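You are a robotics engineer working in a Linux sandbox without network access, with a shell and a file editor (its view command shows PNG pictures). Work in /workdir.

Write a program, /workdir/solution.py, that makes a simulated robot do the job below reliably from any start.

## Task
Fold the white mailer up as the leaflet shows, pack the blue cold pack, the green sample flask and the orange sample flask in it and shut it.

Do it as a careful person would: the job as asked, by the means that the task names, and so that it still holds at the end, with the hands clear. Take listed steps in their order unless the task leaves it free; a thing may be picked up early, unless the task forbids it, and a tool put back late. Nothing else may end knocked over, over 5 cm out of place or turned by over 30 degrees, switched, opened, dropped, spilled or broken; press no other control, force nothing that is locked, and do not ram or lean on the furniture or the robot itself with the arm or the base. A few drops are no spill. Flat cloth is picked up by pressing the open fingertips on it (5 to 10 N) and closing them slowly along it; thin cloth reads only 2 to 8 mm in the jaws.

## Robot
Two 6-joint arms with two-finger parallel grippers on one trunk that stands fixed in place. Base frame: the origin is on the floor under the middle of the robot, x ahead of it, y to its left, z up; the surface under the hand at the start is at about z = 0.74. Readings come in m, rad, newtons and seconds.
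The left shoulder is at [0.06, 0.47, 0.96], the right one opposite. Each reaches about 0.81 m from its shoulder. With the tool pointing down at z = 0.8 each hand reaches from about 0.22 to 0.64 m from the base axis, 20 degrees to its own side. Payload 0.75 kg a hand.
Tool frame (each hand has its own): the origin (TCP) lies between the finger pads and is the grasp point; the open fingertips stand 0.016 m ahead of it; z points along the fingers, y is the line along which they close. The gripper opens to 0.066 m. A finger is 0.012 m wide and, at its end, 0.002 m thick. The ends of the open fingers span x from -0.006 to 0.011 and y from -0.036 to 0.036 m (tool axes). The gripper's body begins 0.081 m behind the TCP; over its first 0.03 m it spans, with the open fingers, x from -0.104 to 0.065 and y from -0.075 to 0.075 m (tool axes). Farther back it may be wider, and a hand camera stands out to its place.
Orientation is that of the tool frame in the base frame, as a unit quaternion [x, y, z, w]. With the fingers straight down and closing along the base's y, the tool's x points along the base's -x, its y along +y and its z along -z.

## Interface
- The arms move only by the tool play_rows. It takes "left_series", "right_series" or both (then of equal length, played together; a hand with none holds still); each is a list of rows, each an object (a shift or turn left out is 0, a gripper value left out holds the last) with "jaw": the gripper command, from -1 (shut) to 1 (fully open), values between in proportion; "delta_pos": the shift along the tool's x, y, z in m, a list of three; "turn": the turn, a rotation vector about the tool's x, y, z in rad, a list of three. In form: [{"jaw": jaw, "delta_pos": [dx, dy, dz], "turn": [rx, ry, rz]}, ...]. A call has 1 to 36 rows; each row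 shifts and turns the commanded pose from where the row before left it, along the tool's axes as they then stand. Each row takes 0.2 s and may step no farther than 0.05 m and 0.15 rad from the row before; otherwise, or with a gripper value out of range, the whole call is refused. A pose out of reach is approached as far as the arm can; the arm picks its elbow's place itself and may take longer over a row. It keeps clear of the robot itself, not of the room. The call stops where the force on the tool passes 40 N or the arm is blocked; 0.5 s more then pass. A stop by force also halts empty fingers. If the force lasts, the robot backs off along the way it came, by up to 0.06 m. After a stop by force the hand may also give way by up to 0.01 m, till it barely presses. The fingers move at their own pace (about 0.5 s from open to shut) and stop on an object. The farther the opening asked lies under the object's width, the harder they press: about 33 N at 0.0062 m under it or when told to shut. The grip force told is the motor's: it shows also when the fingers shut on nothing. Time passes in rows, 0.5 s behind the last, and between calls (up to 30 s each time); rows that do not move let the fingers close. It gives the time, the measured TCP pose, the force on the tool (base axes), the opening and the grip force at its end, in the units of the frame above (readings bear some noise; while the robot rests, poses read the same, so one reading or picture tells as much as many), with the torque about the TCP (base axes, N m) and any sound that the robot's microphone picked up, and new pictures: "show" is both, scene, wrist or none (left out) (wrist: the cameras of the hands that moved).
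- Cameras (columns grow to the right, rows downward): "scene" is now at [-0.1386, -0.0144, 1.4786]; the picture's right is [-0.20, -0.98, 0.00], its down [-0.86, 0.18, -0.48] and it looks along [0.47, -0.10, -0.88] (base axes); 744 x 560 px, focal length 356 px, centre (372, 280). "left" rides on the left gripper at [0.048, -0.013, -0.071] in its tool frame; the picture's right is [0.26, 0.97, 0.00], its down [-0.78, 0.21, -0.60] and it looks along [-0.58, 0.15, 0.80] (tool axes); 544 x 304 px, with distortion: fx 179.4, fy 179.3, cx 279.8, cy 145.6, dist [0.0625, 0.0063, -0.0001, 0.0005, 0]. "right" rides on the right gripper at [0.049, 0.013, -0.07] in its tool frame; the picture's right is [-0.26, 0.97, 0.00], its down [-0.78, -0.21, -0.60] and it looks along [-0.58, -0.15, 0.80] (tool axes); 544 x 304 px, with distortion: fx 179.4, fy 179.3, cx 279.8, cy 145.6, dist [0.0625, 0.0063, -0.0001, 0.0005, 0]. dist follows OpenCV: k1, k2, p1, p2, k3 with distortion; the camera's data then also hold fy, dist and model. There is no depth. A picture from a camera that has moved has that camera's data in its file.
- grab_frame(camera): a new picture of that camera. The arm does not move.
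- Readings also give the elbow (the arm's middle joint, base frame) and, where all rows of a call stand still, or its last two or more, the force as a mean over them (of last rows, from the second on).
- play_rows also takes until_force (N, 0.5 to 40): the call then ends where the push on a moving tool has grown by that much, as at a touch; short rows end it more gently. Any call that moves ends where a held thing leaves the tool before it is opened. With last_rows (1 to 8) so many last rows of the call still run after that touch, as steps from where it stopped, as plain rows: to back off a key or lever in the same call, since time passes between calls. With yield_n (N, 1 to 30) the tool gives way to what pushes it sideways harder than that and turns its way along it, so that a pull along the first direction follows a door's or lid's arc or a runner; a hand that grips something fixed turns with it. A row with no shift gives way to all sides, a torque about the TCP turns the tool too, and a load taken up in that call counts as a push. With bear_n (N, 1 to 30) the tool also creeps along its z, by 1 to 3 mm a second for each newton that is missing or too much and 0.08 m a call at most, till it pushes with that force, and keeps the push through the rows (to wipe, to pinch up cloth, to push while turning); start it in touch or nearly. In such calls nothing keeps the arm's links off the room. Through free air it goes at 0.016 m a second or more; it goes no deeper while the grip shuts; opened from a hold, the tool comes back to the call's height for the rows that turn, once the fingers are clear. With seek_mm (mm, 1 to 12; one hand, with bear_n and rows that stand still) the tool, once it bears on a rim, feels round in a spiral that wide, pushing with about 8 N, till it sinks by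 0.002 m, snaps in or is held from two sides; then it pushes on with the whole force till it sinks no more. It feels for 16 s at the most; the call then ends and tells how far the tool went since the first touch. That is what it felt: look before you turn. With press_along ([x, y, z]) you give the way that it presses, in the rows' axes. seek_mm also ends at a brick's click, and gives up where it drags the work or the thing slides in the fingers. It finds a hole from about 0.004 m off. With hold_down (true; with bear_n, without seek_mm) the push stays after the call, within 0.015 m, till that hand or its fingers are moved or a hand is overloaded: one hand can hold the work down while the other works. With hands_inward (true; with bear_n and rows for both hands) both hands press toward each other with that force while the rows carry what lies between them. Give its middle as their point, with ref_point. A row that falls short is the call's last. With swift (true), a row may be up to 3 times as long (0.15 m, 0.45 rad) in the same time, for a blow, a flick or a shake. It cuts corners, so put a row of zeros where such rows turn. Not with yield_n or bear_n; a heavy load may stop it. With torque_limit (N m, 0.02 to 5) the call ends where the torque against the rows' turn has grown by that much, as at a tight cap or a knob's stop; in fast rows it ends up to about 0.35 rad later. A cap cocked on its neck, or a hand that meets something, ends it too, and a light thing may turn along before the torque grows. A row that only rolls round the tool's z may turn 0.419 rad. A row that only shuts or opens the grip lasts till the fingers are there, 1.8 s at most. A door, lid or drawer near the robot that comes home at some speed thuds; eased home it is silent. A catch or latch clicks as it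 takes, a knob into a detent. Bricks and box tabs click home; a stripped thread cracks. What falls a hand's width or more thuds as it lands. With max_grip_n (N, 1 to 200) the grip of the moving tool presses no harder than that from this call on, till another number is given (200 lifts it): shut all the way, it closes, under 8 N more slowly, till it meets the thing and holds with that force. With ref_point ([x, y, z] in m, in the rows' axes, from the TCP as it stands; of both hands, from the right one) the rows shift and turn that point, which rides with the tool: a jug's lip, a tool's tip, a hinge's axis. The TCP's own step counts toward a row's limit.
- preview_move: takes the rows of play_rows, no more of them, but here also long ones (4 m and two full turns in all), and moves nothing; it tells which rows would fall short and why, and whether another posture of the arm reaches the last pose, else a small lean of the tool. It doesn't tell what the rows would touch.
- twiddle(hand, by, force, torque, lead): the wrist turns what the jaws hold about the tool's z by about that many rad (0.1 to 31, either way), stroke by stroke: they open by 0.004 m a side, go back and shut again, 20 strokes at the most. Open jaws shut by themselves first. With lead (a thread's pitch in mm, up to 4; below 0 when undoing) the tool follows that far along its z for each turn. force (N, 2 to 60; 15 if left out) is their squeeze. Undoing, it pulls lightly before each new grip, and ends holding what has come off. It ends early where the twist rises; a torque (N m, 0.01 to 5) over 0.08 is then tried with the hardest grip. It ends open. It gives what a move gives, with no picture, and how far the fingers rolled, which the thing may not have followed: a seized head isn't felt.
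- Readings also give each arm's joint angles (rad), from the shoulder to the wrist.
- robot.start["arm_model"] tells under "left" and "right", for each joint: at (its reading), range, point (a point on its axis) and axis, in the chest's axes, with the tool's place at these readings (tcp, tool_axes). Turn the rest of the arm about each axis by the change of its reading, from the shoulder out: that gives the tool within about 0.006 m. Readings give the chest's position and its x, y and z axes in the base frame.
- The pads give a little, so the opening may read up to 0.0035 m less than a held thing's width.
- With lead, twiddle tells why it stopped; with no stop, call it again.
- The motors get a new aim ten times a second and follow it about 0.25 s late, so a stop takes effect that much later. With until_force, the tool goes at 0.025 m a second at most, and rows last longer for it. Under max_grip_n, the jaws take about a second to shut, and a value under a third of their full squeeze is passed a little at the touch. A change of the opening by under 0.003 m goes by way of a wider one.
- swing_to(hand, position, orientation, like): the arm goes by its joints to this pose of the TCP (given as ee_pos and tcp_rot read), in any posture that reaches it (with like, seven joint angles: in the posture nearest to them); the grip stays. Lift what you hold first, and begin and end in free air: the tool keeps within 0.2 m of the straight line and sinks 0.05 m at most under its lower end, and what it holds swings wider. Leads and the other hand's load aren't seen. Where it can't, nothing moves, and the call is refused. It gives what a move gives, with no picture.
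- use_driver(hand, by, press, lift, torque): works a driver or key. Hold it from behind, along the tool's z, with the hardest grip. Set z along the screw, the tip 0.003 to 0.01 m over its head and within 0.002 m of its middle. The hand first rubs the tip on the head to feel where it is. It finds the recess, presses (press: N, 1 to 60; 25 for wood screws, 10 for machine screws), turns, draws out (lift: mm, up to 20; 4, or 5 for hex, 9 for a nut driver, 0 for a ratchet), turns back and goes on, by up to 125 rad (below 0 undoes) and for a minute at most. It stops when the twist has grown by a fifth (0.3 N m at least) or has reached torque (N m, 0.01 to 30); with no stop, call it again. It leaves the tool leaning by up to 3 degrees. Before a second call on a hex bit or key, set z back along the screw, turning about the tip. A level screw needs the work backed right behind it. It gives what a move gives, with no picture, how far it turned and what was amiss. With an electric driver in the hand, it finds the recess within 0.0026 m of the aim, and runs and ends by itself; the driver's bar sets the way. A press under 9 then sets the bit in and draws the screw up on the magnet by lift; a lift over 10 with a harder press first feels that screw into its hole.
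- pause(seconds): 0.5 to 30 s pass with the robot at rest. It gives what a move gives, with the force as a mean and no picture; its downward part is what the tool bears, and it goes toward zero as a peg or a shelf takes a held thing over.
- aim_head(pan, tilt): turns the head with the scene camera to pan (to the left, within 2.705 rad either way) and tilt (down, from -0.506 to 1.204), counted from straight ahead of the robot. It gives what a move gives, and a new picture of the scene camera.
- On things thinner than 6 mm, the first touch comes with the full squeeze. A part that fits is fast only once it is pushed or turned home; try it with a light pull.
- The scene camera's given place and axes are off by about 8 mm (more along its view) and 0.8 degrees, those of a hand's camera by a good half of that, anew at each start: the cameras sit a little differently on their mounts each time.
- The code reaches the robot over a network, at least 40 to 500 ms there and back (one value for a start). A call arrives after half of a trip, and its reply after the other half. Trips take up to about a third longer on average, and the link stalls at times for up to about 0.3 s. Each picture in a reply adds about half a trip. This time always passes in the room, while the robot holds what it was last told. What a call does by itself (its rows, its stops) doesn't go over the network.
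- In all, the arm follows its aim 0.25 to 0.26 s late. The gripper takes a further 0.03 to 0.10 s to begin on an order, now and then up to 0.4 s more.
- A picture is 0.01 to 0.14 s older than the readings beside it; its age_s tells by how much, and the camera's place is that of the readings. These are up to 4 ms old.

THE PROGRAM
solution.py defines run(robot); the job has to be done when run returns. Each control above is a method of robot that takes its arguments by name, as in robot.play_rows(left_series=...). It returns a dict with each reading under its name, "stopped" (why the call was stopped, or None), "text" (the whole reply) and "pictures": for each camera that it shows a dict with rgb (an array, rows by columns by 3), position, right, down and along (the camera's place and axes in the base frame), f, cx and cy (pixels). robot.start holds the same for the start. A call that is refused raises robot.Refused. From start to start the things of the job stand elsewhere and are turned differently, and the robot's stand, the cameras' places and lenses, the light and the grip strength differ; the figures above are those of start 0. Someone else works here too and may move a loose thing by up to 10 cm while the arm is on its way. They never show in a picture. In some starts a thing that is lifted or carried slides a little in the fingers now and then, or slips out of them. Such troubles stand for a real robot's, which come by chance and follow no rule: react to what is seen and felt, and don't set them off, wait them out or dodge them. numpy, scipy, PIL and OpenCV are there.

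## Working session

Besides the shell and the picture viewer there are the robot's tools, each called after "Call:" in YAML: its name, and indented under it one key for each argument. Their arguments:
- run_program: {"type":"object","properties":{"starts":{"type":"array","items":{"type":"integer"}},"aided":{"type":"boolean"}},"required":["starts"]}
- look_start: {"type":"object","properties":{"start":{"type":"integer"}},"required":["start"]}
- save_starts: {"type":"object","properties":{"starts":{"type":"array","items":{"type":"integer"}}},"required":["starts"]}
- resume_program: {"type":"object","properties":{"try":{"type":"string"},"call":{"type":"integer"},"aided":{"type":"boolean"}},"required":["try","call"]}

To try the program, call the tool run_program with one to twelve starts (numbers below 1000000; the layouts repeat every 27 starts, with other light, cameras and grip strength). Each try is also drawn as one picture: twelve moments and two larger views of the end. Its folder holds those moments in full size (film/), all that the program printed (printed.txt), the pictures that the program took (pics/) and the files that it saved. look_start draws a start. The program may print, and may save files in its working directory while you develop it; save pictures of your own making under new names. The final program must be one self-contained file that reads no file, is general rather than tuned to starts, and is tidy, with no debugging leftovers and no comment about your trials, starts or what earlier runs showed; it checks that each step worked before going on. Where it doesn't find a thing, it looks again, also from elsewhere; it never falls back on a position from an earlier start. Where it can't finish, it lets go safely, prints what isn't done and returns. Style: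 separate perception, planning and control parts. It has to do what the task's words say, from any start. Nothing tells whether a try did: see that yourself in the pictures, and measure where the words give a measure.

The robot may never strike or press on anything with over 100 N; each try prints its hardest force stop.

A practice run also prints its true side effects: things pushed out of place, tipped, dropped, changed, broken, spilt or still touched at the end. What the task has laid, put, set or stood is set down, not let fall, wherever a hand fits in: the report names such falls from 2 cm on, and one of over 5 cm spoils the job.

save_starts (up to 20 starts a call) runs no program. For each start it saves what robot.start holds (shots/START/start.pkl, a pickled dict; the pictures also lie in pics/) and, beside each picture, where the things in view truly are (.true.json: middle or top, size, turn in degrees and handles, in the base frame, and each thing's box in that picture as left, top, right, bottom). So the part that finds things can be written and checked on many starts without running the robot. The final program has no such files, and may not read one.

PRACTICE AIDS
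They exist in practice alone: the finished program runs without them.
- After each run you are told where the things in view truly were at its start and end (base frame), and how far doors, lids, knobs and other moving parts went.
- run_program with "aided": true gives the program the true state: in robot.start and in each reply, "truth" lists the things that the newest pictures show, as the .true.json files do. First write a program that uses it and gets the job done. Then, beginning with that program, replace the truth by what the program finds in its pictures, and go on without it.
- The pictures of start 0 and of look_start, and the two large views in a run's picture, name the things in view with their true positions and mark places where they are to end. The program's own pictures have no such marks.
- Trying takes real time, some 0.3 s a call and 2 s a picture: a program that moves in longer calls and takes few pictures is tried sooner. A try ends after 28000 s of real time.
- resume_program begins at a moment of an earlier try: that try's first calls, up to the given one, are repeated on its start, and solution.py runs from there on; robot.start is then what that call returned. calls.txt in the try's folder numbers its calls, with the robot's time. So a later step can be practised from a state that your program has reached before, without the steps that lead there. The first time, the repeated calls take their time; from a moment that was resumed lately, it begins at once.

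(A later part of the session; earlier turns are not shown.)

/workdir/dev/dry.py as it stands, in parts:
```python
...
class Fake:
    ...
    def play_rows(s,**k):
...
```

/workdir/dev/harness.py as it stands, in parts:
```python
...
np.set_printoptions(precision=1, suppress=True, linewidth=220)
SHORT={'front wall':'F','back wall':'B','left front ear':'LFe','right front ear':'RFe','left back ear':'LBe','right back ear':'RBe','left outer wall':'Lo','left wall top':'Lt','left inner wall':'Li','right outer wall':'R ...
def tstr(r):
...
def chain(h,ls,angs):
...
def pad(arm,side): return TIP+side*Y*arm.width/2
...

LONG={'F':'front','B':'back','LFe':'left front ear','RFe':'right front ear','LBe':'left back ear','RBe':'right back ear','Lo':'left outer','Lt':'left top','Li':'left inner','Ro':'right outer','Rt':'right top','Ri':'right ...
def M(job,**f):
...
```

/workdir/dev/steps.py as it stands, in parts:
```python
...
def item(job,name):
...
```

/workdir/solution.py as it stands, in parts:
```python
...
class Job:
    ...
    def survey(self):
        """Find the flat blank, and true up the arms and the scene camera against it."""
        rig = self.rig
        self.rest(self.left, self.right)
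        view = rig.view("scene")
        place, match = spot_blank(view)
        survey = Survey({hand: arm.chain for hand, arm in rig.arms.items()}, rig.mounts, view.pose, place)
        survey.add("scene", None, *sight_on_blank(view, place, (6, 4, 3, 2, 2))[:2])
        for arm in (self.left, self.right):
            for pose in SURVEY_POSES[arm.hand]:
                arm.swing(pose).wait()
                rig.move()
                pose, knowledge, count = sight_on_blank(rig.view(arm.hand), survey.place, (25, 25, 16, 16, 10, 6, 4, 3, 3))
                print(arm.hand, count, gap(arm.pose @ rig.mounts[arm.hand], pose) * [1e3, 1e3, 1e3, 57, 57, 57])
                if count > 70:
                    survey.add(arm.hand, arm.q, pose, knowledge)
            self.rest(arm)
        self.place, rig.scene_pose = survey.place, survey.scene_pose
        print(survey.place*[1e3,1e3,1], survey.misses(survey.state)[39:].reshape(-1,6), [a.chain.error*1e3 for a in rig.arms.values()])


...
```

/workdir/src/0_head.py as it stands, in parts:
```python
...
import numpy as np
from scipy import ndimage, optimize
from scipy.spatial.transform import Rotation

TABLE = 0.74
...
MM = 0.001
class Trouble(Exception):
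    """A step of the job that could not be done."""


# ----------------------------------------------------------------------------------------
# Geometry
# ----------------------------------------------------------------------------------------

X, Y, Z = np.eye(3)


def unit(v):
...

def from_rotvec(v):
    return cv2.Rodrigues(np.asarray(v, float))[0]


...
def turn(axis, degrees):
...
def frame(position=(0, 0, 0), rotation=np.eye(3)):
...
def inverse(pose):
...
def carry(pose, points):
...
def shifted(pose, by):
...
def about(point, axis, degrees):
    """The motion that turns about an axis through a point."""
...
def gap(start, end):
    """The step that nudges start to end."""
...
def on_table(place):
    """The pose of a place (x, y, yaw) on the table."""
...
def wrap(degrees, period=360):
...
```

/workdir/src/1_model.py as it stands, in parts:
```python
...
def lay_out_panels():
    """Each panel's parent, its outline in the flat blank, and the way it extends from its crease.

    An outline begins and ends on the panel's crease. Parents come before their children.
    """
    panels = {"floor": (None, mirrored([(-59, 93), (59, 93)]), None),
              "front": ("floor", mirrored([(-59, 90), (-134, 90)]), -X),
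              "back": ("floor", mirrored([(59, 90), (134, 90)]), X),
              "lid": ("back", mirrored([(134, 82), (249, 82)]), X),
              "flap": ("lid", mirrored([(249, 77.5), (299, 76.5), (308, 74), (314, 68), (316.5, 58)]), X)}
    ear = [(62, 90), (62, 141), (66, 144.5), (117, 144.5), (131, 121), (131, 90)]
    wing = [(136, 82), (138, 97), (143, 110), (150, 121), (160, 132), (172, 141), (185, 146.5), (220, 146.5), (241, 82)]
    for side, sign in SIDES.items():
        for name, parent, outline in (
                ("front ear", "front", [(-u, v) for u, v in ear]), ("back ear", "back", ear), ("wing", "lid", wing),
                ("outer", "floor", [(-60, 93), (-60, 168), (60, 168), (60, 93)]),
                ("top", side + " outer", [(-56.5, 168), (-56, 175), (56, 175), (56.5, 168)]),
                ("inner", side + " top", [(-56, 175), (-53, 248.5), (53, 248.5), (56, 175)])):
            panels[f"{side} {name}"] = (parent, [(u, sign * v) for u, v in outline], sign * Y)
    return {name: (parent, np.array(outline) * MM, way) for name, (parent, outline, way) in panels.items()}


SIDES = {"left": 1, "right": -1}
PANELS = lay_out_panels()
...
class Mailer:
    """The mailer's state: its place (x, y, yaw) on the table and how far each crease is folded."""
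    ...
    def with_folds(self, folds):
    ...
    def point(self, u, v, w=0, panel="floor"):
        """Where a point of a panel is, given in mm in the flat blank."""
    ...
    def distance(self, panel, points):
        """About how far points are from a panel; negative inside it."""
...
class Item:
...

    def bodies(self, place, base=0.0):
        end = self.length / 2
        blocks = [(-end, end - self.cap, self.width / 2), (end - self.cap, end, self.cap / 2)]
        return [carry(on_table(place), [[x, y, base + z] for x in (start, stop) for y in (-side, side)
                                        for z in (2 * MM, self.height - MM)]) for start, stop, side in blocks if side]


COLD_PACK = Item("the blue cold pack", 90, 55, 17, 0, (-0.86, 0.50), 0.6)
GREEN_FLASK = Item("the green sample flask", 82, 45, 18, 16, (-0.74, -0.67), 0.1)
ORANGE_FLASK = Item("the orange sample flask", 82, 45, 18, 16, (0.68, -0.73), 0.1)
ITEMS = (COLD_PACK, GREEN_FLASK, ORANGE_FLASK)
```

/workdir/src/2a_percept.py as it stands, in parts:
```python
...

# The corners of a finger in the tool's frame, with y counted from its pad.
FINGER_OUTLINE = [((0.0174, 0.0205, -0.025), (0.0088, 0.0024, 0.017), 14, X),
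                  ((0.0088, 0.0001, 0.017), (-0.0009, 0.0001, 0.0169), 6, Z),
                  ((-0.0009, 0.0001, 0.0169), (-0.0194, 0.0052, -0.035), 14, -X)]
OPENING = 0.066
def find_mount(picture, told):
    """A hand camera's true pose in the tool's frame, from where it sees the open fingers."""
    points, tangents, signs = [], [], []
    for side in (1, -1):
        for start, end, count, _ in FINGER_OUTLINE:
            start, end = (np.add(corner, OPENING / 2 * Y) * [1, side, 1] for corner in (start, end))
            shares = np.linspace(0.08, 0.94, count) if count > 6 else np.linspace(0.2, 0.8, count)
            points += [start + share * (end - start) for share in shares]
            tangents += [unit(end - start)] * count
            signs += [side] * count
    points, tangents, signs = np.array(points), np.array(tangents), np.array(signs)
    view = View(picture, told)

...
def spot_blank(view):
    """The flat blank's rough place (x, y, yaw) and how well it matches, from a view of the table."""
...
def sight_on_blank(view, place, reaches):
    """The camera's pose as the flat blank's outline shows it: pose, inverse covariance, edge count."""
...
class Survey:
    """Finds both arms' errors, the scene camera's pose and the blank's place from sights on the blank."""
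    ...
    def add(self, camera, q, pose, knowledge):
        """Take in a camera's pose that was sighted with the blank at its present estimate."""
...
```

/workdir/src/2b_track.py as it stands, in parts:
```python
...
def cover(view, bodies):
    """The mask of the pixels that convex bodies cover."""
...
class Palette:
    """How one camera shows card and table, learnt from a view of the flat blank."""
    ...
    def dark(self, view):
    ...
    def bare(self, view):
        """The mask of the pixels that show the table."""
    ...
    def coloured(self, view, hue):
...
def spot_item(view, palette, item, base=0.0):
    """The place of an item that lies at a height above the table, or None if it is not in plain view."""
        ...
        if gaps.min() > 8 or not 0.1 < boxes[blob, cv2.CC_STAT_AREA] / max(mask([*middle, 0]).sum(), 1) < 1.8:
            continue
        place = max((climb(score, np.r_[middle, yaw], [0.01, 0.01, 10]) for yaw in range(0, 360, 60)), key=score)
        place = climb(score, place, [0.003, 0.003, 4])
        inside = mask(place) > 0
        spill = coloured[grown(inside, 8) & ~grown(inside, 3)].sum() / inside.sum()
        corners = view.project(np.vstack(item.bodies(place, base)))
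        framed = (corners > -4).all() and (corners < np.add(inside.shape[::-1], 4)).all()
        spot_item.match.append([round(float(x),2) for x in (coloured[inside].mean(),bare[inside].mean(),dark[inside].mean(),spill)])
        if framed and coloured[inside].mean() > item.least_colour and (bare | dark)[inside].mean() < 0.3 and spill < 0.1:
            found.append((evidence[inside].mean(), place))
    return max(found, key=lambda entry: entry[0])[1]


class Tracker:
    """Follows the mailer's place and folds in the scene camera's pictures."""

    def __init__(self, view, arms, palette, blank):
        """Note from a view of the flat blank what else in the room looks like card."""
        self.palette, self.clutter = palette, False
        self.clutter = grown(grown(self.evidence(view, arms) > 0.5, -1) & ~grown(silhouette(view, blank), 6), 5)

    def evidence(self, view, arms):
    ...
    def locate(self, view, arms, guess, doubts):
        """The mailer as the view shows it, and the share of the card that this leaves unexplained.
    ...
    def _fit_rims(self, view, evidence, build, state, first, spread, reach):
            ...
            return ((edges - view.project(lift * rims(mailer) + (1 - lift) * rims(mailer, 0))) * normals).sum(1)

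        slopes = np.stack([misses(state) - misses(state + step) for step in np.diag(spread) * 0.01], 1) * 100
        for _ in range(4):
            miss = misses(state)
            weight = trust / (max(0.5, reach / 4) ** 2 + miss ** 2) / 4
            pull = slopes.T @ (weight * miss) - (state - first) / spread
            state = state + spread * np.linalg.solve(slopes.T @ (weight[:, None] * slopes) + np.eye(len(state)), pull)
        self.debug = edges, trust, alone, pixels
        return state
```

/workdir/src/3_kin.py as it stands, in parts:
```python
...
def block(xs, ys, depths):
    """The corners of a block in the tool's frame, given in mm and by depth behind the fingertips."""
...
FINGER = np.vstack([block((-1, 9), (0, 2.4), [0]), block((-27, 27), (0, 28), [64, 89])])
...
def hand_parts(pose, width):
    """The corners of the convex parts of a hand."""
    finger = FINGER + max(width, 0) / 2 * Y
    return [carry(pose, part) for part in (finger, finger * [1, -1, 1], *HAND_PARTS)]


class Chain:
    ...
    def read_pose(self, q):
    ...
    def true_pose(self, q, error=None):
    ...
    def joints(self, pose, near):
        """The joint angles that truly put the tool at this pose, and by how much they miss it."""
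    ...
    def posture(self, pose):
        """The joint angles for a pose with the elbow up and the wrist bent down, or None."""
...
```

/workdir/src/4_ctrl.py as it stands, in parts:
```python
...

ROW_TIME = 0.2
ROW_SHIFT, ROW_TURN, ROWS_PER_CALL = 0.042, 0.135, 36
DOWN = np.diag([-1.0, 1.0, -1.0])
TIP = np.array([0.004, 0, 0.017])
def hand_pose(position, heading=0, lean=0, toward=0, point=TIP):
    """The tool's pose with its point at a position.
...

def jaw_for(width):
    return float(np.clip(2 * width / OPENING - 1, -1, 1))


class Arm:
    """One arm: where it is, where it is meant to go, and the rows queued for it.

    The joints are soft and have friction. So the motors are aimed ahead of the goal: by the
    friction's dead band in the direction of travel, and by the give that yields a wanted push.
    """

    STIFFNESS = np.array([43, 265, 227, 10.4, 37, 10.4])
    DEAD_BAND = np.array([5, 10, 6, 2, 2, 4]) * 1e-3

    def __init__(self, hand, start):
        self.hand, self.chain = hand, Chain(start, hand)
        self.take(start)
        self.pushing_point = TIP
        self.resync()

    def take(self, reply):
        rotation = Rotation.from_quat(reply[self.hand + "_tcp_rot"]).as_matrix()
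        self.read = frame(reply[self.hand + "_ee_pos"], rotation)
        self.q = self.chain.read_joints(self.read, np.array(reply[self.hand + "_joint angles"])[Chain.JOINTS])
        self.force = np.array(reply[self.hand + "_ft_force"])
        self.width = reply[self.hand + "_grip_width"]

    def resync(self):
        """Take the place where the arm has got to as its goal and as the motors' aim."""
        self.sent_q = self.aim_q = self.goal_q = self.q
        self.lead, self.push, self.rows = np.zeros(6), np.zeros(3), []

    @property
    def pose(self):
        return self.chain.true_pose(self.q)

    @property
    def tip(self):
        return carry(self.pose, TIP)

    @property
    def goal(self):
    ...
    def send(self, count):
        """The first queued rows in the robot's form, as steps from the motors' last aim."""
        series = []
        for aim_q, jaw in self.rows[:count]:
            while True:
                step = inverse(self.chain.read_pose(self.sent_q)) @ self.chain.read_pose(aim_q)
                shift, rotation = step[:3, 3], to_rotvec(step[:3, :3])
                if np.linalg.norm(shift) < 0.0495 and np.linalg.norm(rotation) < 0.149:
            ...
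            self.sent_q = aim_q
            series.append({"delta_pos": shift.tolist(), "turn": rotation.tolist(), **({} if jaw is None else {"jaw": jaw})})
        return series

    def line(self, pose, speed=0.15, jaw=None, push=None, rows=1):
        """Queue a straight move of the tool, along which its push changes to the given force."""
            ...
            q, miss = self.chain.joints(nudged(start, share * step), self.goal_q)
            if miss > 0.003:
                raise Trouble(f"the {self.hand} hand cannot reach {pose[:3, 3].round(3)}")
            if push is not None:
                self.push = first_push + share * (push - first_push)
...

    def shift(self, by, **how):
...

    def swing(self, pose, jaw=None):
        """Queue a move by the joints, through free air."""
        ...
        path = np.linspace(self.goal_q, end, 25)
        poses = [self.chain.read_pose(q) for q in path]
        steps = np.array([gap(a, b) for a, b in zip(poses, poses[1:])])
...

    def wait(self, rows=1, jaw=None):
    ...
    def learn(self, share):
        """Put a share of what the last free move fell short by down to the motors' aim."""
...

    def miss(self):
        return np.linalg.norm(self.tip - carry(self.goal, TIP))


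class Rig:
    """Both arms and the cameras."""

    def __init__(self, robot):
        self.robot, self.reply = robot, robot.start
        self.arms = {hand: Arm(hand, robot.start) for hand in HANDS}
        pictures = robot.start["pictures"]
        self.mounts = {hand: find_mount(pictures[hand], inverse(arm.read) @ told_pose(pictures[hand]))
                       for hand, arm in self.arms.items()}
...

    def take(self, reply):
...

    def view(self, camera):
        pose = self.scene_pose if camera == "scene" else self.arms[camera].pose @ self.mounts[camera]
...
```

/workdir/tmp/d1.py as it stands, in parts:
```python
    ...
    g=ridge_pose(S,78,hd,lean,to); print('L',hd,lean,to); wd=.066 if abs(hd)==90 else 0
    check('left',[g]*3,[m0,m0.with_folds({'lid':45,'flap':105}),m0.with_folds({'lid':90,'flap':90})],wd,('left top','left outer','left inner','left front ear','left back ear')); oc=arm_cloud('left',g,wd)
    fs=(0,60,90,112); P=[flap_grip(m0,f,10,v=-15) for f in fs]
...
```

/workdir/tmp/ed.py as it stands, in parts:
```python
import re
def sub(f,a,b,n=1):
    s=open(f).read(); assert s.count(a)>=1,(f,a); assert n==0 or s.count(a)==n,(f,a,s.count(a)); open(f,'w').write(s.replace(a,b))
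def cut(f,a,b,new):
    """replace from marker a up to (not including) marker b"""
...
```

```bash
cd /workdir; mkdir -p old/v2; cp -r src dev old/v2/; cat tmp/ed.py; python3 - <<'E'
exec(open('/workdir/tmp/ed.py').read())
f='/workdir/src/2b_track.py'
s=open(f).read()
s=''.join(l for l in s.splitlines(True) if 'spot_item.match' not in l and 'self.debug' not in l)
s=s.replace('''        if framed and coloured[inside].mean() > item.least_colour and (bare | dark)[inside].mean() < 0.3 and spill < 0.1:
''','''        plain = framed and bare[inside].mean() < 0.42 and dark[inside].mean() < 0.25
        if plain and coloured[inside].mean() > item.least_colour and spill < 0.1:
''')
s=s.replace('''class Tracker:''','''def shows_in_box(view, palette, item, box):
    """Whether a view into the open box shows an item's colour on the inside."""
    inside = [box.point(u, v, w) for u in (-56, 56) for v in (-84, 84) for w in (3, 45)]
    whole = cover(view, item.bodies(box.place)).sum()
    return palette.coloured(view, item.hue)[cover(view, [np.array(inside)]) > 0].sum() > 0.3 * item.least_colour * whole


class Tracker:''')
open(f,'w').write(s)
f='/workdir/src/2a_percept.py'
s=open(f).read()
s=s.replace("14, X),","14),").replace("6, Z),","6),").replace("14, -X)]","14)]").replace("for start, end, count, _ in FINGER_OUTLINE","for start, end, count in FINGER_OUTLINE").replace("# The corners of a finger in the tool's frame, with y counted from its pad.","# The edges of a finger in the tool's frame, with y counted from its pad, and the points to try on each.")
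open(f,'w').write(s)
f='/workdir/src/0_head.py'
s=open(f).read()
s=s.replace('''"""A step of the job that could not be done."""
''','''"""A step of the job that could not be done."""


def require(condition, complaint):
    if not condition:
        raise Trouble(complaint)
''')
s=s.replace("X, Y, Z = np.eye(3)\n","X, Y, Z = np.eye(3)\nNONE = np.zeros(3)\n")
s=s.replace('''def from_rotvec(v):''','''def cos_sin(degrees):
    return np.array([np.cos(np.radians(degrees)), np.sin(np.radians(degrees))])


def bearing(way):
    return np.degrees(np.arctan2(way[1], way[0]))


def between(start, end, count):
    """So many even steps after start, up to end."""
    return np.linspace(start, end, count + 1)[1:]


def from_rotvec(v):''')
s=s.replace("import re\n","import itertools\nimport re\n").replace("from scipy import ndimage, optimize\n","from scipy import ndimage, optimize, spatial\n")
s+='''

def close_to(place, other, mm, degrees):
    return np.hypot(*np.subtract(place, other)[:2]) < mm * MM and abs(wrap(place[2] - other[2])) < degrees
'''
open(f,'w').write(s)

f='/workdir/src/4_ctrl.py'
s=open(f).read()
a=s.index('    def swing(self, pose, jaw=None):'); b=s.index('        poses = [self.chain.read_pose(q) for q in path]')
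s=s[:a]+'''    def swing(self, end, jaw=None):
        """Queue a move by the joints, through free air, to the joint angles end."""
        path = np.linspace(self.goal_q, end, 25)
'''+s[b:]
s=s.replace('''def jaw_for(width):
    return float(np.clip(2 * width / OPENING - 1, -1, 1))
''','''def fingertip(side, width=OPENING / MM):
    """One fingertip in the tool's frame, with the jaws so many mm apart."""
    return TIP + side * width * MM / 2 * Y


def jaw_command(width):
    return float(np.clip(2 * width * MM / OPENING - 1, -1, 1))
''')
s=s.replace('''**({} if jaw is None else {"jaw": jaw})})''','''
                           **({} if jaw is None else {"jaw": jaw_command(jaw)})})''').replace('"turn": rotation.tolist(), \n','"turn": rotation.tolist(),\n')
s=s.replace('''the friction's dead band''','''the friction's dead band''')
s=s.replace('''and by the give that yields a wanted push.
''','''and by the give that yields a wanted push.
    Openings of the jaws are given in mm.
''')
s=s.replace('''        self.width = reply[self.hand + "_grip_width"]''','''        self.width = reply[self.hand + "_grip_width"] / MM''')
s=s.replace('''            if miss > 0.003:
                raise Trouble(f"the {self.hand} hand cannot reach {pose[:3, 3].round(3)}")
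''','''            require(miss < 3 * MM, f"the {self.hand} hand cannot reach {pose[:3, 3].round(3)}")
''')
s=s.replace('''        self.take(start)
        self.pushing_point = TIP
        self.resync()
''','''        self.pushing_point, self.holds = TIP, None
        self.take(start)
        self.resync()
''')
s=s.replace('''    def swing(self, end''','''    def bear(self, push, rows=1):
        return self.line(self.goal, push=push, rows=rows)

    def swing(self, end''')
s=s.replace('''    def miss(self):
        return np.linalg.norm(self.tip - carry(self.goal, TIP))
''','''    def miss(self):
        return np.linalg.norm(self.tip - carry(self.goal, TIP))

    def parts(self):
        return self.chain.parts(self.q, self.width)


def keep_in_step(*arms):
    count = max(len(arm.rows) for arm in arms)
    for arm in arms:
        arm.wait(count - len(arm.rows))
''')
s=s.replace("self.robot, self.reply = robot, robot.start\n","self.robot, self.clicks = robot, 0\n")
a=s.index('    def take(self, reply):\n        self.reply'); b=s.index('    def view(self, camera):')
s=s[:a]+'''    def _send(self, arms, options):
        series = {arm.hand + "_series": arm.send(ROWS_PER_CALL) for arm in arms}
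        reply = self.robot.play_rows(**series, **options)
        self.clicks += reply["text"].count("click")
        for arm in self.arms.values():
            arm.take(reply)
        return reply

    def play(self, **options):
        """Play the queued rows of both arms. Returns why they were stopped, or None."""
        moving = [arm for arm in self.arms.values() if arm.rows]
        keep_in_step(*moving)
        for _ in range(len(moving[0].rows) + 8):
            reply = self._send(moving, options)
            stopped, done = reply["stopped"], ROWS_PER_CALL
            short = re.search(r"as far as the arm can: row (\\d+)", reply["text"])
            if stopped and "left the tool" not in stopped:
                break
            if stopped or short:
                # Card that springs off the fingers ends a call too, as does a row that falls short.
                # Both arms are slack then: go on from there.
                done = int(re.search(r"row (\\d+)", stopped)[1]) - 1 if stopped else int(short[1])
                for arm in self.arms.values():
                    arm.sent_q = arm.q
                    if arm not in moving:
                        self._send([arm.wait(2)], {})
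                        arm.rows = []
                if stopped or done < len(moving[0].rows):
                    moving = [arm.wait() for arm in moving]
            for arm in moving:
                arm.rows = arm.rows[done:]
            if not moving[0].rows:
                return None
        for arm in self.arms.values():
            arm.resync()
        return stopped or "out of reach"

    def act(self, **options):
        """Play rows that nothing should stop."""
        stopped = self.play(**options)
        require(not stopped, f"a hand met something: {stopped}")

    def move(self, within=None):
        """Play rows that lead through free air; within is how many mm the fingertips may miss by."""
        moving = [arm for arm in self.arms.values() if arm.rows]
        for _ in range(4):
            self.act()
            off = [arm for arm in moving if within and arm.miss() > within * MM]
            for arm in moving:
                arm.learn(0.9 if arm in off else 0.3)
            if not off:
                return
            moving = [arm.shift(NONE) for arm in off]
        self.act()

    def press(self, arm, force, within=3):
        """Play the queued rows, then have an arm bear down with a force."""
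        for _ in range(4):
            if not arm.rows:
                if abs(force - arm.force[2]) < within:
                    return
                arm.bear(arm.push - np.clip(0.85 * (force - arm.force[2]), -12, 12) * Z)
            self.act()

    def follow(self, arm, strokes, speed=0.08, rows=1):
        """Lead a hand along strokes, with a halt after each. A stroke is a list of poses with openings."""
        for stroke in strokes:
            for pose, jaw in stroke:
                arm.line(pose, speed, jaw, rows=rows)
            self.act()

    def lower(self, arm, pose):
        """Lower a hand to a pose, or only till it touches down. A true touch is felt twice at one height."""
        for _ in range(4):
            height = arm.tip[2]
            arm.line(pose, 0.025)
            if not self.play(until_force=10) or height - arm.tip[2] < 3 * MM:
                return

'''+s[b:]
s=s.replace("ROW_TIME = 0.2\n","ROW_TIME = 0.2\nSHUT, OPEN, FULL_GRIP = 0, 66, 200\n").replace("def fingertip(side, width=OPENING / MM)","def fingertip(side, width=OPEN)")
open(f,'w').write(s)
f='/workdir/src/3_kin.py'
s=open(f).read()
s=s.replace('''    """The corners of the convex parts of a hand."""
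    finger = FINGER + max(width, 0) / 2 * Y''','''    """The corners of the convex parts of a hand whose jaws are so many mm apart."""
    finger = FINGER + max(width, 0) * MM / 2 * Y''')
open(f,'w').write(s)
E
grep -h "^#" runs/064_start13/log.txt | cut -c1-170 | sed -n 1,34p; grep -A1 presented runs/064_start13/log.txt | tail -1
```

```text
import re
def sub(f,a,b,n=1):
    s=open(f).read(); assert s.count(a)>=1,(f,a); assert n==0 or s.count(a)==n,(f,a,s.count(a)); open(f,'w').write(s.replace(a,b))
def cut(f,a,b,new):
    """replace from marker a up to (not including) marker b"""
    s=open(f).read(); i=s.index(a); j=len(s) if b is None else s.index(b,i+1); open(f,'w').write(s[:i]+new+s[j:])
#54 t0 grab scene base [0.294, -0.242, 0.741] yaw -2 tilt 0 | Lo=6 Lt=14 Li=19 
#56 moved  pl [ 305.4 -213.3    0.3] tip [ -0.9 200.8  47.5] goal [  0.7 203.5  45.2] Lo=8.4 Lt=13.6 Li=26.7 B=-0.4 lid=None F [ 5. -8. -5.] w2
#58 presented  pl [ 303.2 -211.5    0.5] tip [-14.5 201.2  79.1] goal [-13.1 201.8  76.6] Lo=8.9 Lt=13.1 Li=26.8 B=-1.5 lid=None F [ 3. -6. -7.] w2
#61 laid  pl [ 305.6 -205.1   -0.4] tip [ -1.7 201.   37.4] goal [ -1.8 195.3  41.2] Lo=6.1 Lt=13.9 Li=37.5 B=7.9 lid=5.6 F [-4.  8.  4.] w2
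#63 45  pl [ 298.7 -206.5   -2.1] tip [235.  -46.2 147.9] goal [231.7 -41.5 155.3] Li=38.5 B=27.7 lid=12.1 LBe=1.4 RBe=0.0 F [11.  0. -7.] w0
#65 70  pl [ 298.5 -206.9   -1.9] tip [142.  -47.1 194.9] goal [138.3 -45.1 197.2] Li=39.1 B=59.6 lid=9.8 LBe=-1.6 RBe=0.0 F [ 9. -1. -6.] w0
#67 100  pl [ 297.6 -206.8   -2.4] tip [ 44.  -29.7 144.7] goal [ 42.3 -29.8 145.6] Li=39.2 B=93.3 lid=7.1 LBe=-1.4 RBe=0.0 F [-6. -2.  4.] w0
#69 down  pl [ 295.6 -207.1   -2.4] tip [ 16.3 -18.2  44.7] goal [ 11.2 -14.6  44.9] Li=39.3 B=135.2 lid=0.7 LBe=-1.4 RBe=-0.8 F [8. 2. 0.] w0
#71 press -15  pl [ 292.6 -206.9   -3.1] tip [ 12.8 -17.9  41.8] goal [ 14.4 -14.5  44.9] Li=39.5 B=139.3 lid=0.7 LBe=-5.6 RBe=-5.5 F [ 7. -2.  8.] w0
#73 press -29  pl [ 289.8 -206.3   -3.7] tip [ 10.9 -18.4  37.3] goal [ 17.3 -14.7  44.9] Li=40.0 B=144.7 lid=0.8 LBe=-16.0 RBe=-16.0 F [11. -2. 14.] w0
#75 press -38  pl [ 286.  -206.3   -4.6] tip [  7.5 -17.7  33.8] goal [ 21.4 -14.1  44.9] Li=40.3 B=148.5 lid=0.9 LBe=-26.7 RBe=-26.7 F [11. -2. 18.] w0
#77 press -44  pl [ 286.  -206.3   -4.6] tip [  5.9 -17.9  31.2] goal [ 21.4 -14.1  44.9] Li=40.3 B=151.2 lid=-2.7 LBe=-36.4 RBe=-36.4 F [12. -2. 20.] w0
#79 press -48  pl [ 284.2 -206.3   -5. ] tip [  4.6 -17.9  27.7] goal [ 23.3 -13.8  44.9] Li=40.5 B=154.8 lid=-9.5 LBe=-50.5 RBe=-50.5 F [14. -1. 18.] w0
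#81 press -54  pl [ 280.  -206.3   -5.8] tip [  2.4 -18.2  23. ] goal [ 27.6 -13.1  44.9] Li=40.7 B=159.9 lid=-19.7 LBe=-67.9 RBe=-67.9 F [14.  0. 15.] w0
#83 rest  pl [ 283.6 -208.2   -4.8] tip [ 75.  -15.5  60.3] goal [ 75.4 -14.8  64.3] Li=40.7 B=92.3 lid=-4.7 LBe=-32.6 RBe=-32.6 F [-9. -4.  2.] w0
#86 nose up  pl [ 341.1 -178.    -2.7] tip [-100.7  -67.8  146.3] goal [-101.2  -64.8  148.9] Li=37.1 F=1.0 B=92.6 lid=None F [ 0. -6.  1.] w66
#88 in  pl [ 343.1 -177.6   -2.2] tip [-65.9 -65.2  84.6] goal [-67.1 -63.   85.6] Li=37.7 F=1.5 B=92.5 lid=None F [-1. -2. -7.] w66
#90 shut  pl [ 347.5 -176.8   -1.2] tip [-70.2 -62.8  86.6] goal [-72.6 -62.8  85.6] Li=38.5 F=22.6 B=90.0 lid=None F [-0.  3. -0.] w2
#92 45  pl [ 344.5 -177.6   -1.2] tip [-69.2 -62.6  74.4] goal [-70.  -61.9  75.3] Li=37.9 F=38.8 B=90.0 lid=None F [-5. -4.  1.] w2
#94 65  pl [ 343.5 -176.6   -0.5] tip [-65.2 -62.5  61.7] goal [-65.8 -61.9  62.5] Li=38.1 F=58.8 B=89.8 lid=None F [-5. -4.  1.] w2
#96 92  pl [ 345.5 -176.4    0.1] tip [-58.4 -62.2  41.9] goal [-58.1 -61.5  43.5] Li=37.8 F=86.2 B=87.9 lid=None F [-7. -3.  2.] w2
#99 lean  pl [ 345.5 -175.2    0.8] tip [-61.6 -60.7  42.9] goal [-58.9 -61.9  43.5] Li=39.5 F=81.0 B=87.6 lid=None F [4. 6. 0.] w4
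#101 hard  pl [ 343.5 -175.8    0.7] tip [-59.1 -60.4  42.9] goal [-56.8 -61.5  43.5] Li=39.5 F=85.8 B=87.4 lid=None F [ 3.  7. -0.] w2
#107 let go  pl [ 336.5 -191.2    3.8] tip [-59.3 -62.3  30.5] goal [-52.1 -43.4  43.5] Li=20.5 F=89.7 B=85.9 lid=None F [2. 2. 6.] w2
#109 start  pl [ 336.5 -191.2    3.8] tip [-93.  118.2  29.3] goal [-92.9 116.9  27. ] LFe=-1.3 F=89.7 B=85.9 lid=None F [-3.  9.  3.] w0
#111 20  pl [ 336.7 -192.2    3.6] tip [-58.1 131.8  28.3] goal [-49.6 132.9  27. ] LFe=20.9 F=90.0 B=85.9 lid=None F [-8.  8.  3.] w0
#113 100  pl [ 336.7 -192.2    3.6] tip [-15.1  92.2  27.1] goal [-16.3  88.4  27. ] LFe=95.3 F=90.1 B=85.9 lid=None F [-5. 10.  4.] w0
#115 143  pl [ 336.5 -192.2    3.8] tip [-23.7  63.4  27.2] goal [-29.1  59.7  27. ] LFe=133.8 F=90.0 B=85.9 lid=None F [-6. 13.  4.] w0
#117 rest  pl [ 336.3 -192.2    4.1] tip [-14.3 171.8  77.8] goal [-12.8 172.8  77. ] LFe=69.2 F=90.0 B=85.9 lid=None F [  5. -10.  -4.] w0
#119 start  pl [ 336.1 -192.2    4.1] tip [ 95.7 111.   28.5] goal [ 97.3 110.5  27. ] LBe=-22.8 F=90.0 B=86.0 lid=None F [-9. 10.  4.] w0
#121 20  pl [ 335.9 -192.2    4.1] tip [ 50.7 132.8  25.5] goal [ 49.4 132.1  27. ] LBe=16.9 F=90.1 B=93.0 lid=None F [ 8. -8. -8.] w0
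#123 100  pl [ 335.5 -192.2    4.3] tip [20.1 96.4 26.9] goal [16.9 87.3 27. ] LBe=87.7 F=90.1 B=92.2 lid=None F [-2.  7.  7.] w0 left hand out of reach, approached as fa
#125 143  pl [ 335.5 -192.2    4.3] tip [32.4 67.1 28.6] goal [30.1 58.5 27. ] LBe=137.7 F=90.1 B=83.9 lid=-4.6 F [-3. 13.  5.] w0
#127 rest  pl [ 335.5 -192.2    4.3] tip [17.2 87.3 25.9] goal [ 15.2 171.7  77. ] LBe=99.9 F=90.1 B=82.0 lid=None F [ 6. -9. -9.] w0 left hand out of reach, approached a
      base [0.298, -0.213, 0.774] yaw 0 tilt 16 | F=4 B=-2 Lo=9 Lt=13 Li=27
```

```bash
cd /workdir; python3 - <<'E'
exec(open('/workdir/tmp/ed.py').read())
f='/workdir/src/4_ctrl.py'
cut(f,'    def play(self, **options):','    def act(self','''    def play(self, **options):
        """Play the queued rows of both arms. Returns why they were stopped, or None."""
        moving = [arm for arm in self.arms.values() if arm.rows]
        keep_in_step(*moving)
        for _ in range(len(moving[0].rows) + 8):
            reply = self._send(moving, options)
            stopped, done = reply["stopped"], ROWS_PER_CALL
            short = re.search(r"(left|right) hand out of reach\\D*(\\d+)", reply["text"])
            if stopped and "left the tool" not in stopped:
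                break
            if stopped:
                # Card that springs off the fingers ends a call too, and slackens both arms: go on from there.
                done = int(re.search(r"row (\\d+)", stopped)[1]) - 1
                for arm in self.arms.values():
                    arm.sent_q = arm.q
                    arm.wait()
                    if arm not in moving:
                        self._send([arm.wait()], {})
                        arm.rows = []
            elif short:
                done = int(short[2])
                for arm in moving:
                    arm.sent_q = arm.q if arm.hand == short[1] else arm.rows[done - 1][0]
            for arm in moving:
                arm.rows = arm.rows[done:]
            if not moving[0].rows:
                return None
        for arm in self.arms.values():
            arm.resync()
        return stopped

''')
E
cat > src/5_plan.py <<'E'


# ----------------------------------------------------------------------------------------
# Planning
# ----------------------------------------------------------------------------------------

REST = {"left": hand_pose([0.32, 0.20, 0.96], -30), "right": hand_pose([0.36, -0.45, 0.95], 10)}

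# Poses from which the hands' cameras see the flat blank in widely different postures.
SURVEY_POSES = {
    "left": [hand_pose([0.33, -0.13, 0.86], 0, 40, -30), hand_pose([0.33, -0.02, 0.84], -20, 30, -100),
             hand_pose([0.38, 0.00, 0.87], -90), hand_pose([0.41, 0.03, 0.87], 180, 35, -20),
             hand_pose([0.50, -0.04, 0.85], 180, 30, -80)],
    "right": [hand_pose([0.42, -0.28, 0.85], -130, 35, 60), hand_pose([0.41, -0.38, 0.86], 20, 20, 80),
              hand_pose([0.32, -0.12, 0.86], 50, 10, -100), hand_pose([0.40, -0.36, 0.84], 110, 15, -60),
              hand_pose([0.50, -0.20, 0.86], 170, 5, 30)]}

# Poses from which the hands' cameras overlook the table.
LOOKOUTS = {"left": [hand_pose([0.36, 0.10, 0.95], -20), hand_pose([0.52, 0.08, 0.93], -90, 10, -40)],
            "right": [hand_pose([0.42, -0.46, 0.93], 10), hand_pose([0.54, -0.38, 0.93], 90, 10, 10)]}

# Where the mailer has to lie for each part of the work to be within the hands' reach.
BACK_PLACE = (0.305, -0.215, 0)
FRONT_PLACE = (0.345, -0.18, 0)
LEFT_WALL_PLACE = (0.305, -0.125, 0)
RIGHT_EARS_PLACE = (0.345, -0.07, 18)
RIGHT_WALL_PLACE = (0.345, -0.06, 3)
PACKING_PLACE = (0.34, -0.28, 0)
LID_PLACE = (0.36, -0.08, 0)

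# Where each item is out of the folding's way, and where the right hand can pick it up.
PARKING = {COLD_PACK: (0.415, 0.115), GREEN_FLASK: (0.52, 0.05), ORANGE_FLASK: (0.47, -0.46)}
PICKING = {COLD_PACK: (0.38, -0.02), GREEN_FLASK: (0.38, -0.02), ORANGE_FLASK: (0.47, -0.42)}

# Where the box stands while an item goes in, and the item's v and the height of its underside there.
BERTHS = {COLD_PACK: (PACKING_PLACE, 24, 3), GREEN_FLASK: (PACKING_PLACE, -31, 3), ORANGE_FLASK: (LID_PLACE, 20, 20)}


def spot(place, u, v, w):
    """A point given in mm in the mailer's frame."""
    return carry(on_table(place), np.array([u, v, w]) * MM)


def axis(place, way):
    return turn(Z, place[2]) @ way


def over(place, u, v, w, heading=0, lean=0, toward=0, point=TIP):
    """A hand's pose, with its point and its bearings given in the mailer's frame."""
    return hand_pose(spot(place, u, v, w), place[2] + heading, lean, place[2] + toward, point)


def on_panel(mailer, panel, position, fingers, jaws, point=TIP):
    """A hand's pose, with its point (mm) and the ways of its fingers and jaws given as in the flat blank."""
    z = unit(fingers)
    y = unit(jaws - z * (jaws @ z))
    rotation = np.stack([np.cross(y, z), y, z], 1)
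    return mailer.pose(panel) @ frame(np.array(position) * MM - rotation @ point, rotation)


def moved(place, to):
    """The motion that takes the mailer from one place to another."""
    return on_table(to) @ inverse(on_table(place))


def tipped(place, u, degrees):
    """The motion that tips the mailer about a line across it; its far end rises if degrees are negative."""
    return about(spot(place, u, 0, 0), axis(place, Y), degrees)


# The blank's left end serves as a handle until the front wall stands.

HANDLE_FOLDS = {"left outer": 7, "left top": 14, "left inner": 35}


def at_left_end(place, fold, beyond, w):
    """The outer fingertip against the blank's left end, which it lifts by friction."""
    point = Mailer(place, {"left outer": fold}).point(0, 248.5 + beyond, w, "left outer")
    return hand_pose(point, place[2], 10, place[2] - 90, fingertip(1))


def under_left_end(place, v, w, lean):
    return over(place, 0, v, w, 0, lean, -90, fingertip(1))


def handle_grip(place, fold=50):
    bent = Mailer(place, {"left top": fold / 2, "left inner": fold / 2})
    return hand_pose(bent.point(0, 223, 1.5, "left inner"), place[2], 90 - fold, place[2] - 90)


def under_lid(place, fold, aside=0):
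    """Shut fingers that sweep the back wall up from under the lid."""
    slant = np.interp(fold, (20, 60, 85, 105), (-10, 10, 35, 55))
    radius, v = np.interp(fold, (60, 85, 105), (225, 190, 130)), np.interp(fold, (60, 120), (-50, -20))
    mailer = Mailer(place, {"back": fold})
    jaws = mailer.pose("back")[:3, :3].T @ axis(place, -X)
    return on_panel(mailer, "back", (59 + radius, v - aside, -6), np.r_[0, cos_sin(slant)], jaws)


def on_back_wall(place, fold):
    """Shut fingers that bend the back wall past upright, so that it stays up."""
    point = Mailer(place, {"back": fold}).point(125, -15, -2, "back")
    return hand_pose(point, place[2] + 90, np.interp(fold, (110, 142), (45, 17)), place[2] + 180)


def front_grip(place, fold, tip=0, lean=0):
    """A pinch on the front wall, with the mailer tipped back by tip."""
    pinch = on_panel(Mailer(place, {"front": fold}), "front", (-101, -58, 1.5), np.r_[cos_sin(lean), 0], -Z)
    return tipped(place, 59, tip) @ pinch


def way_to_front(place):
    """Open jaws pass behind the robot's plate and around the front wall of the tipped mailer."""
    grip = front_grip(place, 30, 25)
    lower = carry(grip, fingertip(1))
    v = carry(inverse(on_table(place)), lower)[1] / MM
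    return [shifted(grip, spot(place, u, v, w) - lower) for u, w in ((-135, 130), (-125, 68), (-100, 62))] + [grip]


# An ear is pushed in by shut fingers. A stroke gives its wall (-1 front, 1 back), its halts, and by
# the ear's fold the fingertips' height and the hand's heading, lean and toward as for the left side.
FRONT_EAR = (-1, (-35, 90, 158), [(60, 28, -90, 32, -90), (140, 28, -90, 38, -90)])
EAR_STROKES = {
    "left": [FRONT_EAR,
             (1, (-55, 20, 98), [(0, 27, -95, 49, -96), (50, 27, -95, 49, -90)]),
             (1, (25, 100, 152), [(55, 42, -158, 34, -42), (100, 30, -158, 34, -42)])],
    "right": [(1, (-50, 20, 100, 160), [(-50, 29, -95, 53, -97), (20, 29, -94, 54, -96), (55, 29, -89, 54, -93),
                                        (100, 37, -82, 54, -90), (130, 37, -62, 52, -72), (158, 37, -48, 54, -63)]),
              FRONT_EAR]}


def ear_stroke(place, sign, wall, halts, holds):
    """The pose from which to begin pushing an ear in, and the strokes that do it and come back out."""
    def at(fold, radius=43):
        folds, *columns = np.transpose(holds)
        w, heading, lean, toward = (np.interp(fold, folds, column) for column in columns)
        cos, sin = cos_sin(fold)
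        u, v = 59 - radius * sin + 5 * cos, 90 + radius * cos + 5 * sin
        return over(place, wall * u, sign * v, w, sign * heading, lean, sign * toward)

    outward = axis(place, sign * 0.06 * Y) + 0.04 * Z
    strokes = [[at(halts[0])]]
    strokes += [[at(fold) for fold in between(a, b, (b - a) // 14 + 1)] for a, b in zip(halts, halts[1:])]
    back = [at(fold, 48) for fold in (halts[-1] - 36, halts[-1] - 75) if fold > 50]
    strokes.append(back + [shifted(back[-1], outward)])
    return shifted(at(halts[0]), outward), [[(pose, SHUT) for pose in stroke] for stroke in strokes]


# A side wall is raised and rolled over by the outer fingertip. A step gives that fingertip's v and w,
# the hand's lean inward, the jaws' opening and the hand's heading as for the right side.
WALL_APPROACH = [[(275, 130, 44, 0, 90)], [(275, 15, 48, 0, 90)], [(228, 15, 48, 0, 90)]]
WALL_RAISING = [[(215, 36, 46, 0, 90)], [(185, 52, 44, 0, 95)], [(160, 54, 42, 0, 100)],
                [(141, 55, 40, 0, 110)], [(123, 67, 36, 0, 130)]]
WALL_RAISED = {"left": [[(127, 95, 32, 0, 155)]], "right": [[(106, 74, 32, 0, 145)]]}
WALL_ROLLING = [[(108, 88, 25, 0, 165), (94, 88, 22, 30, 170)], [(80, 87, 20, 34, 175)], [(72, 80, 18, 36, 180)],
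                [(62, 68, 15, 42, 180)], [(50, 44, 8, 50, 180)], [(54, 20, 0, 46, 180)]]
WALL_SEATING = [[(68, 26, 0, 40, 180)], [(74, 32, -4, 50, 180)], [(70, 15, -3, 62, 180)]]


def wall_strokes(place, sign, strokes):
    return [[(over(place, -10, sign * v, w, -sign * heading, lean, -sign * 90, fingertip(sign, jaw)), jaw)
             for v, w, lean, jaw, heading in stroke] for stroke in strokes]


def back_righting(place):
    """One finger draws the back wall upright while the other keeps the left wall up."""
    strokes = [[(30, 152, 92, 45, 0), (100, 152, 100, 48, 66)], [(100, 110, 112, 50, 66)], [(53, 110, 112, 50, 66)],
               [(44, 110, 112, 50, 66)], [(66, 112, 112, 50, 66), (66, 156, 98, 45, 66)], [(0, 156, 92, 42, 0)]]
    return [[(over(place, u, v, w, -90, lean, -90, fingertip(1, jaw)), jaw) for u, v, w, lean, jaw in stroke]
            for stroke in strokes] + wall_strokes(place, 1, [[(128, 86, 30, 0, 155)]])


def wall_grip(place, sign, w=48):
    """A grip from above on a finished side wall."""
    return over(place, -12, sign * 89.5, w, 180)


def on_left_wall(place, w):
    """Both open fingertips on top of the left wall, with the hand clear of the lid's swing."""
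    return over(place, -5, 90, w, 90, 35, -90, TIP - 4 * MM * X)


# A wing is swept round by one finger and creased between both. A step gives that fingertip's way
# ahead of the lid and its v, and the jaws' opening.
WING_SWEEP = [[(-30, 185, 0), (-30, 130, 0)], [(0, 130, 0), (24, 121, 10)], [(39, 107, 40), (45, 88, 66)],
              [(43, 66, 66), (35, 48, 66)]]
WING_CREASE = [[(24, 44, 46), (12, 44, 22), (1.5, 44, 0)], [(1.5, 44, 0)] * 3]
WING_RELEASE = [[(22, 44, 44), (40, 55, 66), (45, 90, 66), (45, 150, 66)]]


def beside_lid(mailer, sign, ahead, v, jaw, height=50, lean=56):
    cos, sin = cos_sin(lean)
    return on_panel(mailer, "lid", (134 + height, sign * v, 1.5 + ahead), (-cos, -sign * sin, 0), -sign * Z,
                    fingertip(-sign, jaw))


def wing_strokes(mailer, sign, strokes):
    return [[(beside_lid(mailer, sign, *step), step[2]) for step in stroke] for stroke in strokes]


def flap_grip(mailer, fold, radius=33):
    cos, sin = cos_sin(10)
    return on_panel(mailer.with_folds({"flap": fold}), "flap", (249 + radius, -25, 1.5), (-cos, sin, 0), Z)


def tucking(mailer):
    """Strokes in which one finger keeps the flap bent as the other swings the lid down, and then shuts it."""
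    def tilted(tilt, flap=0):
        return mailer.with_folds({"back": 87, "lid": tilt + 3, "flap": flap})

    def on_lid(tilt, radius, off):
        return tilted(tilt).point(134 + radius, -30, 1.5 - off, "lid")

    def on_flap(tilt, flap, radius):
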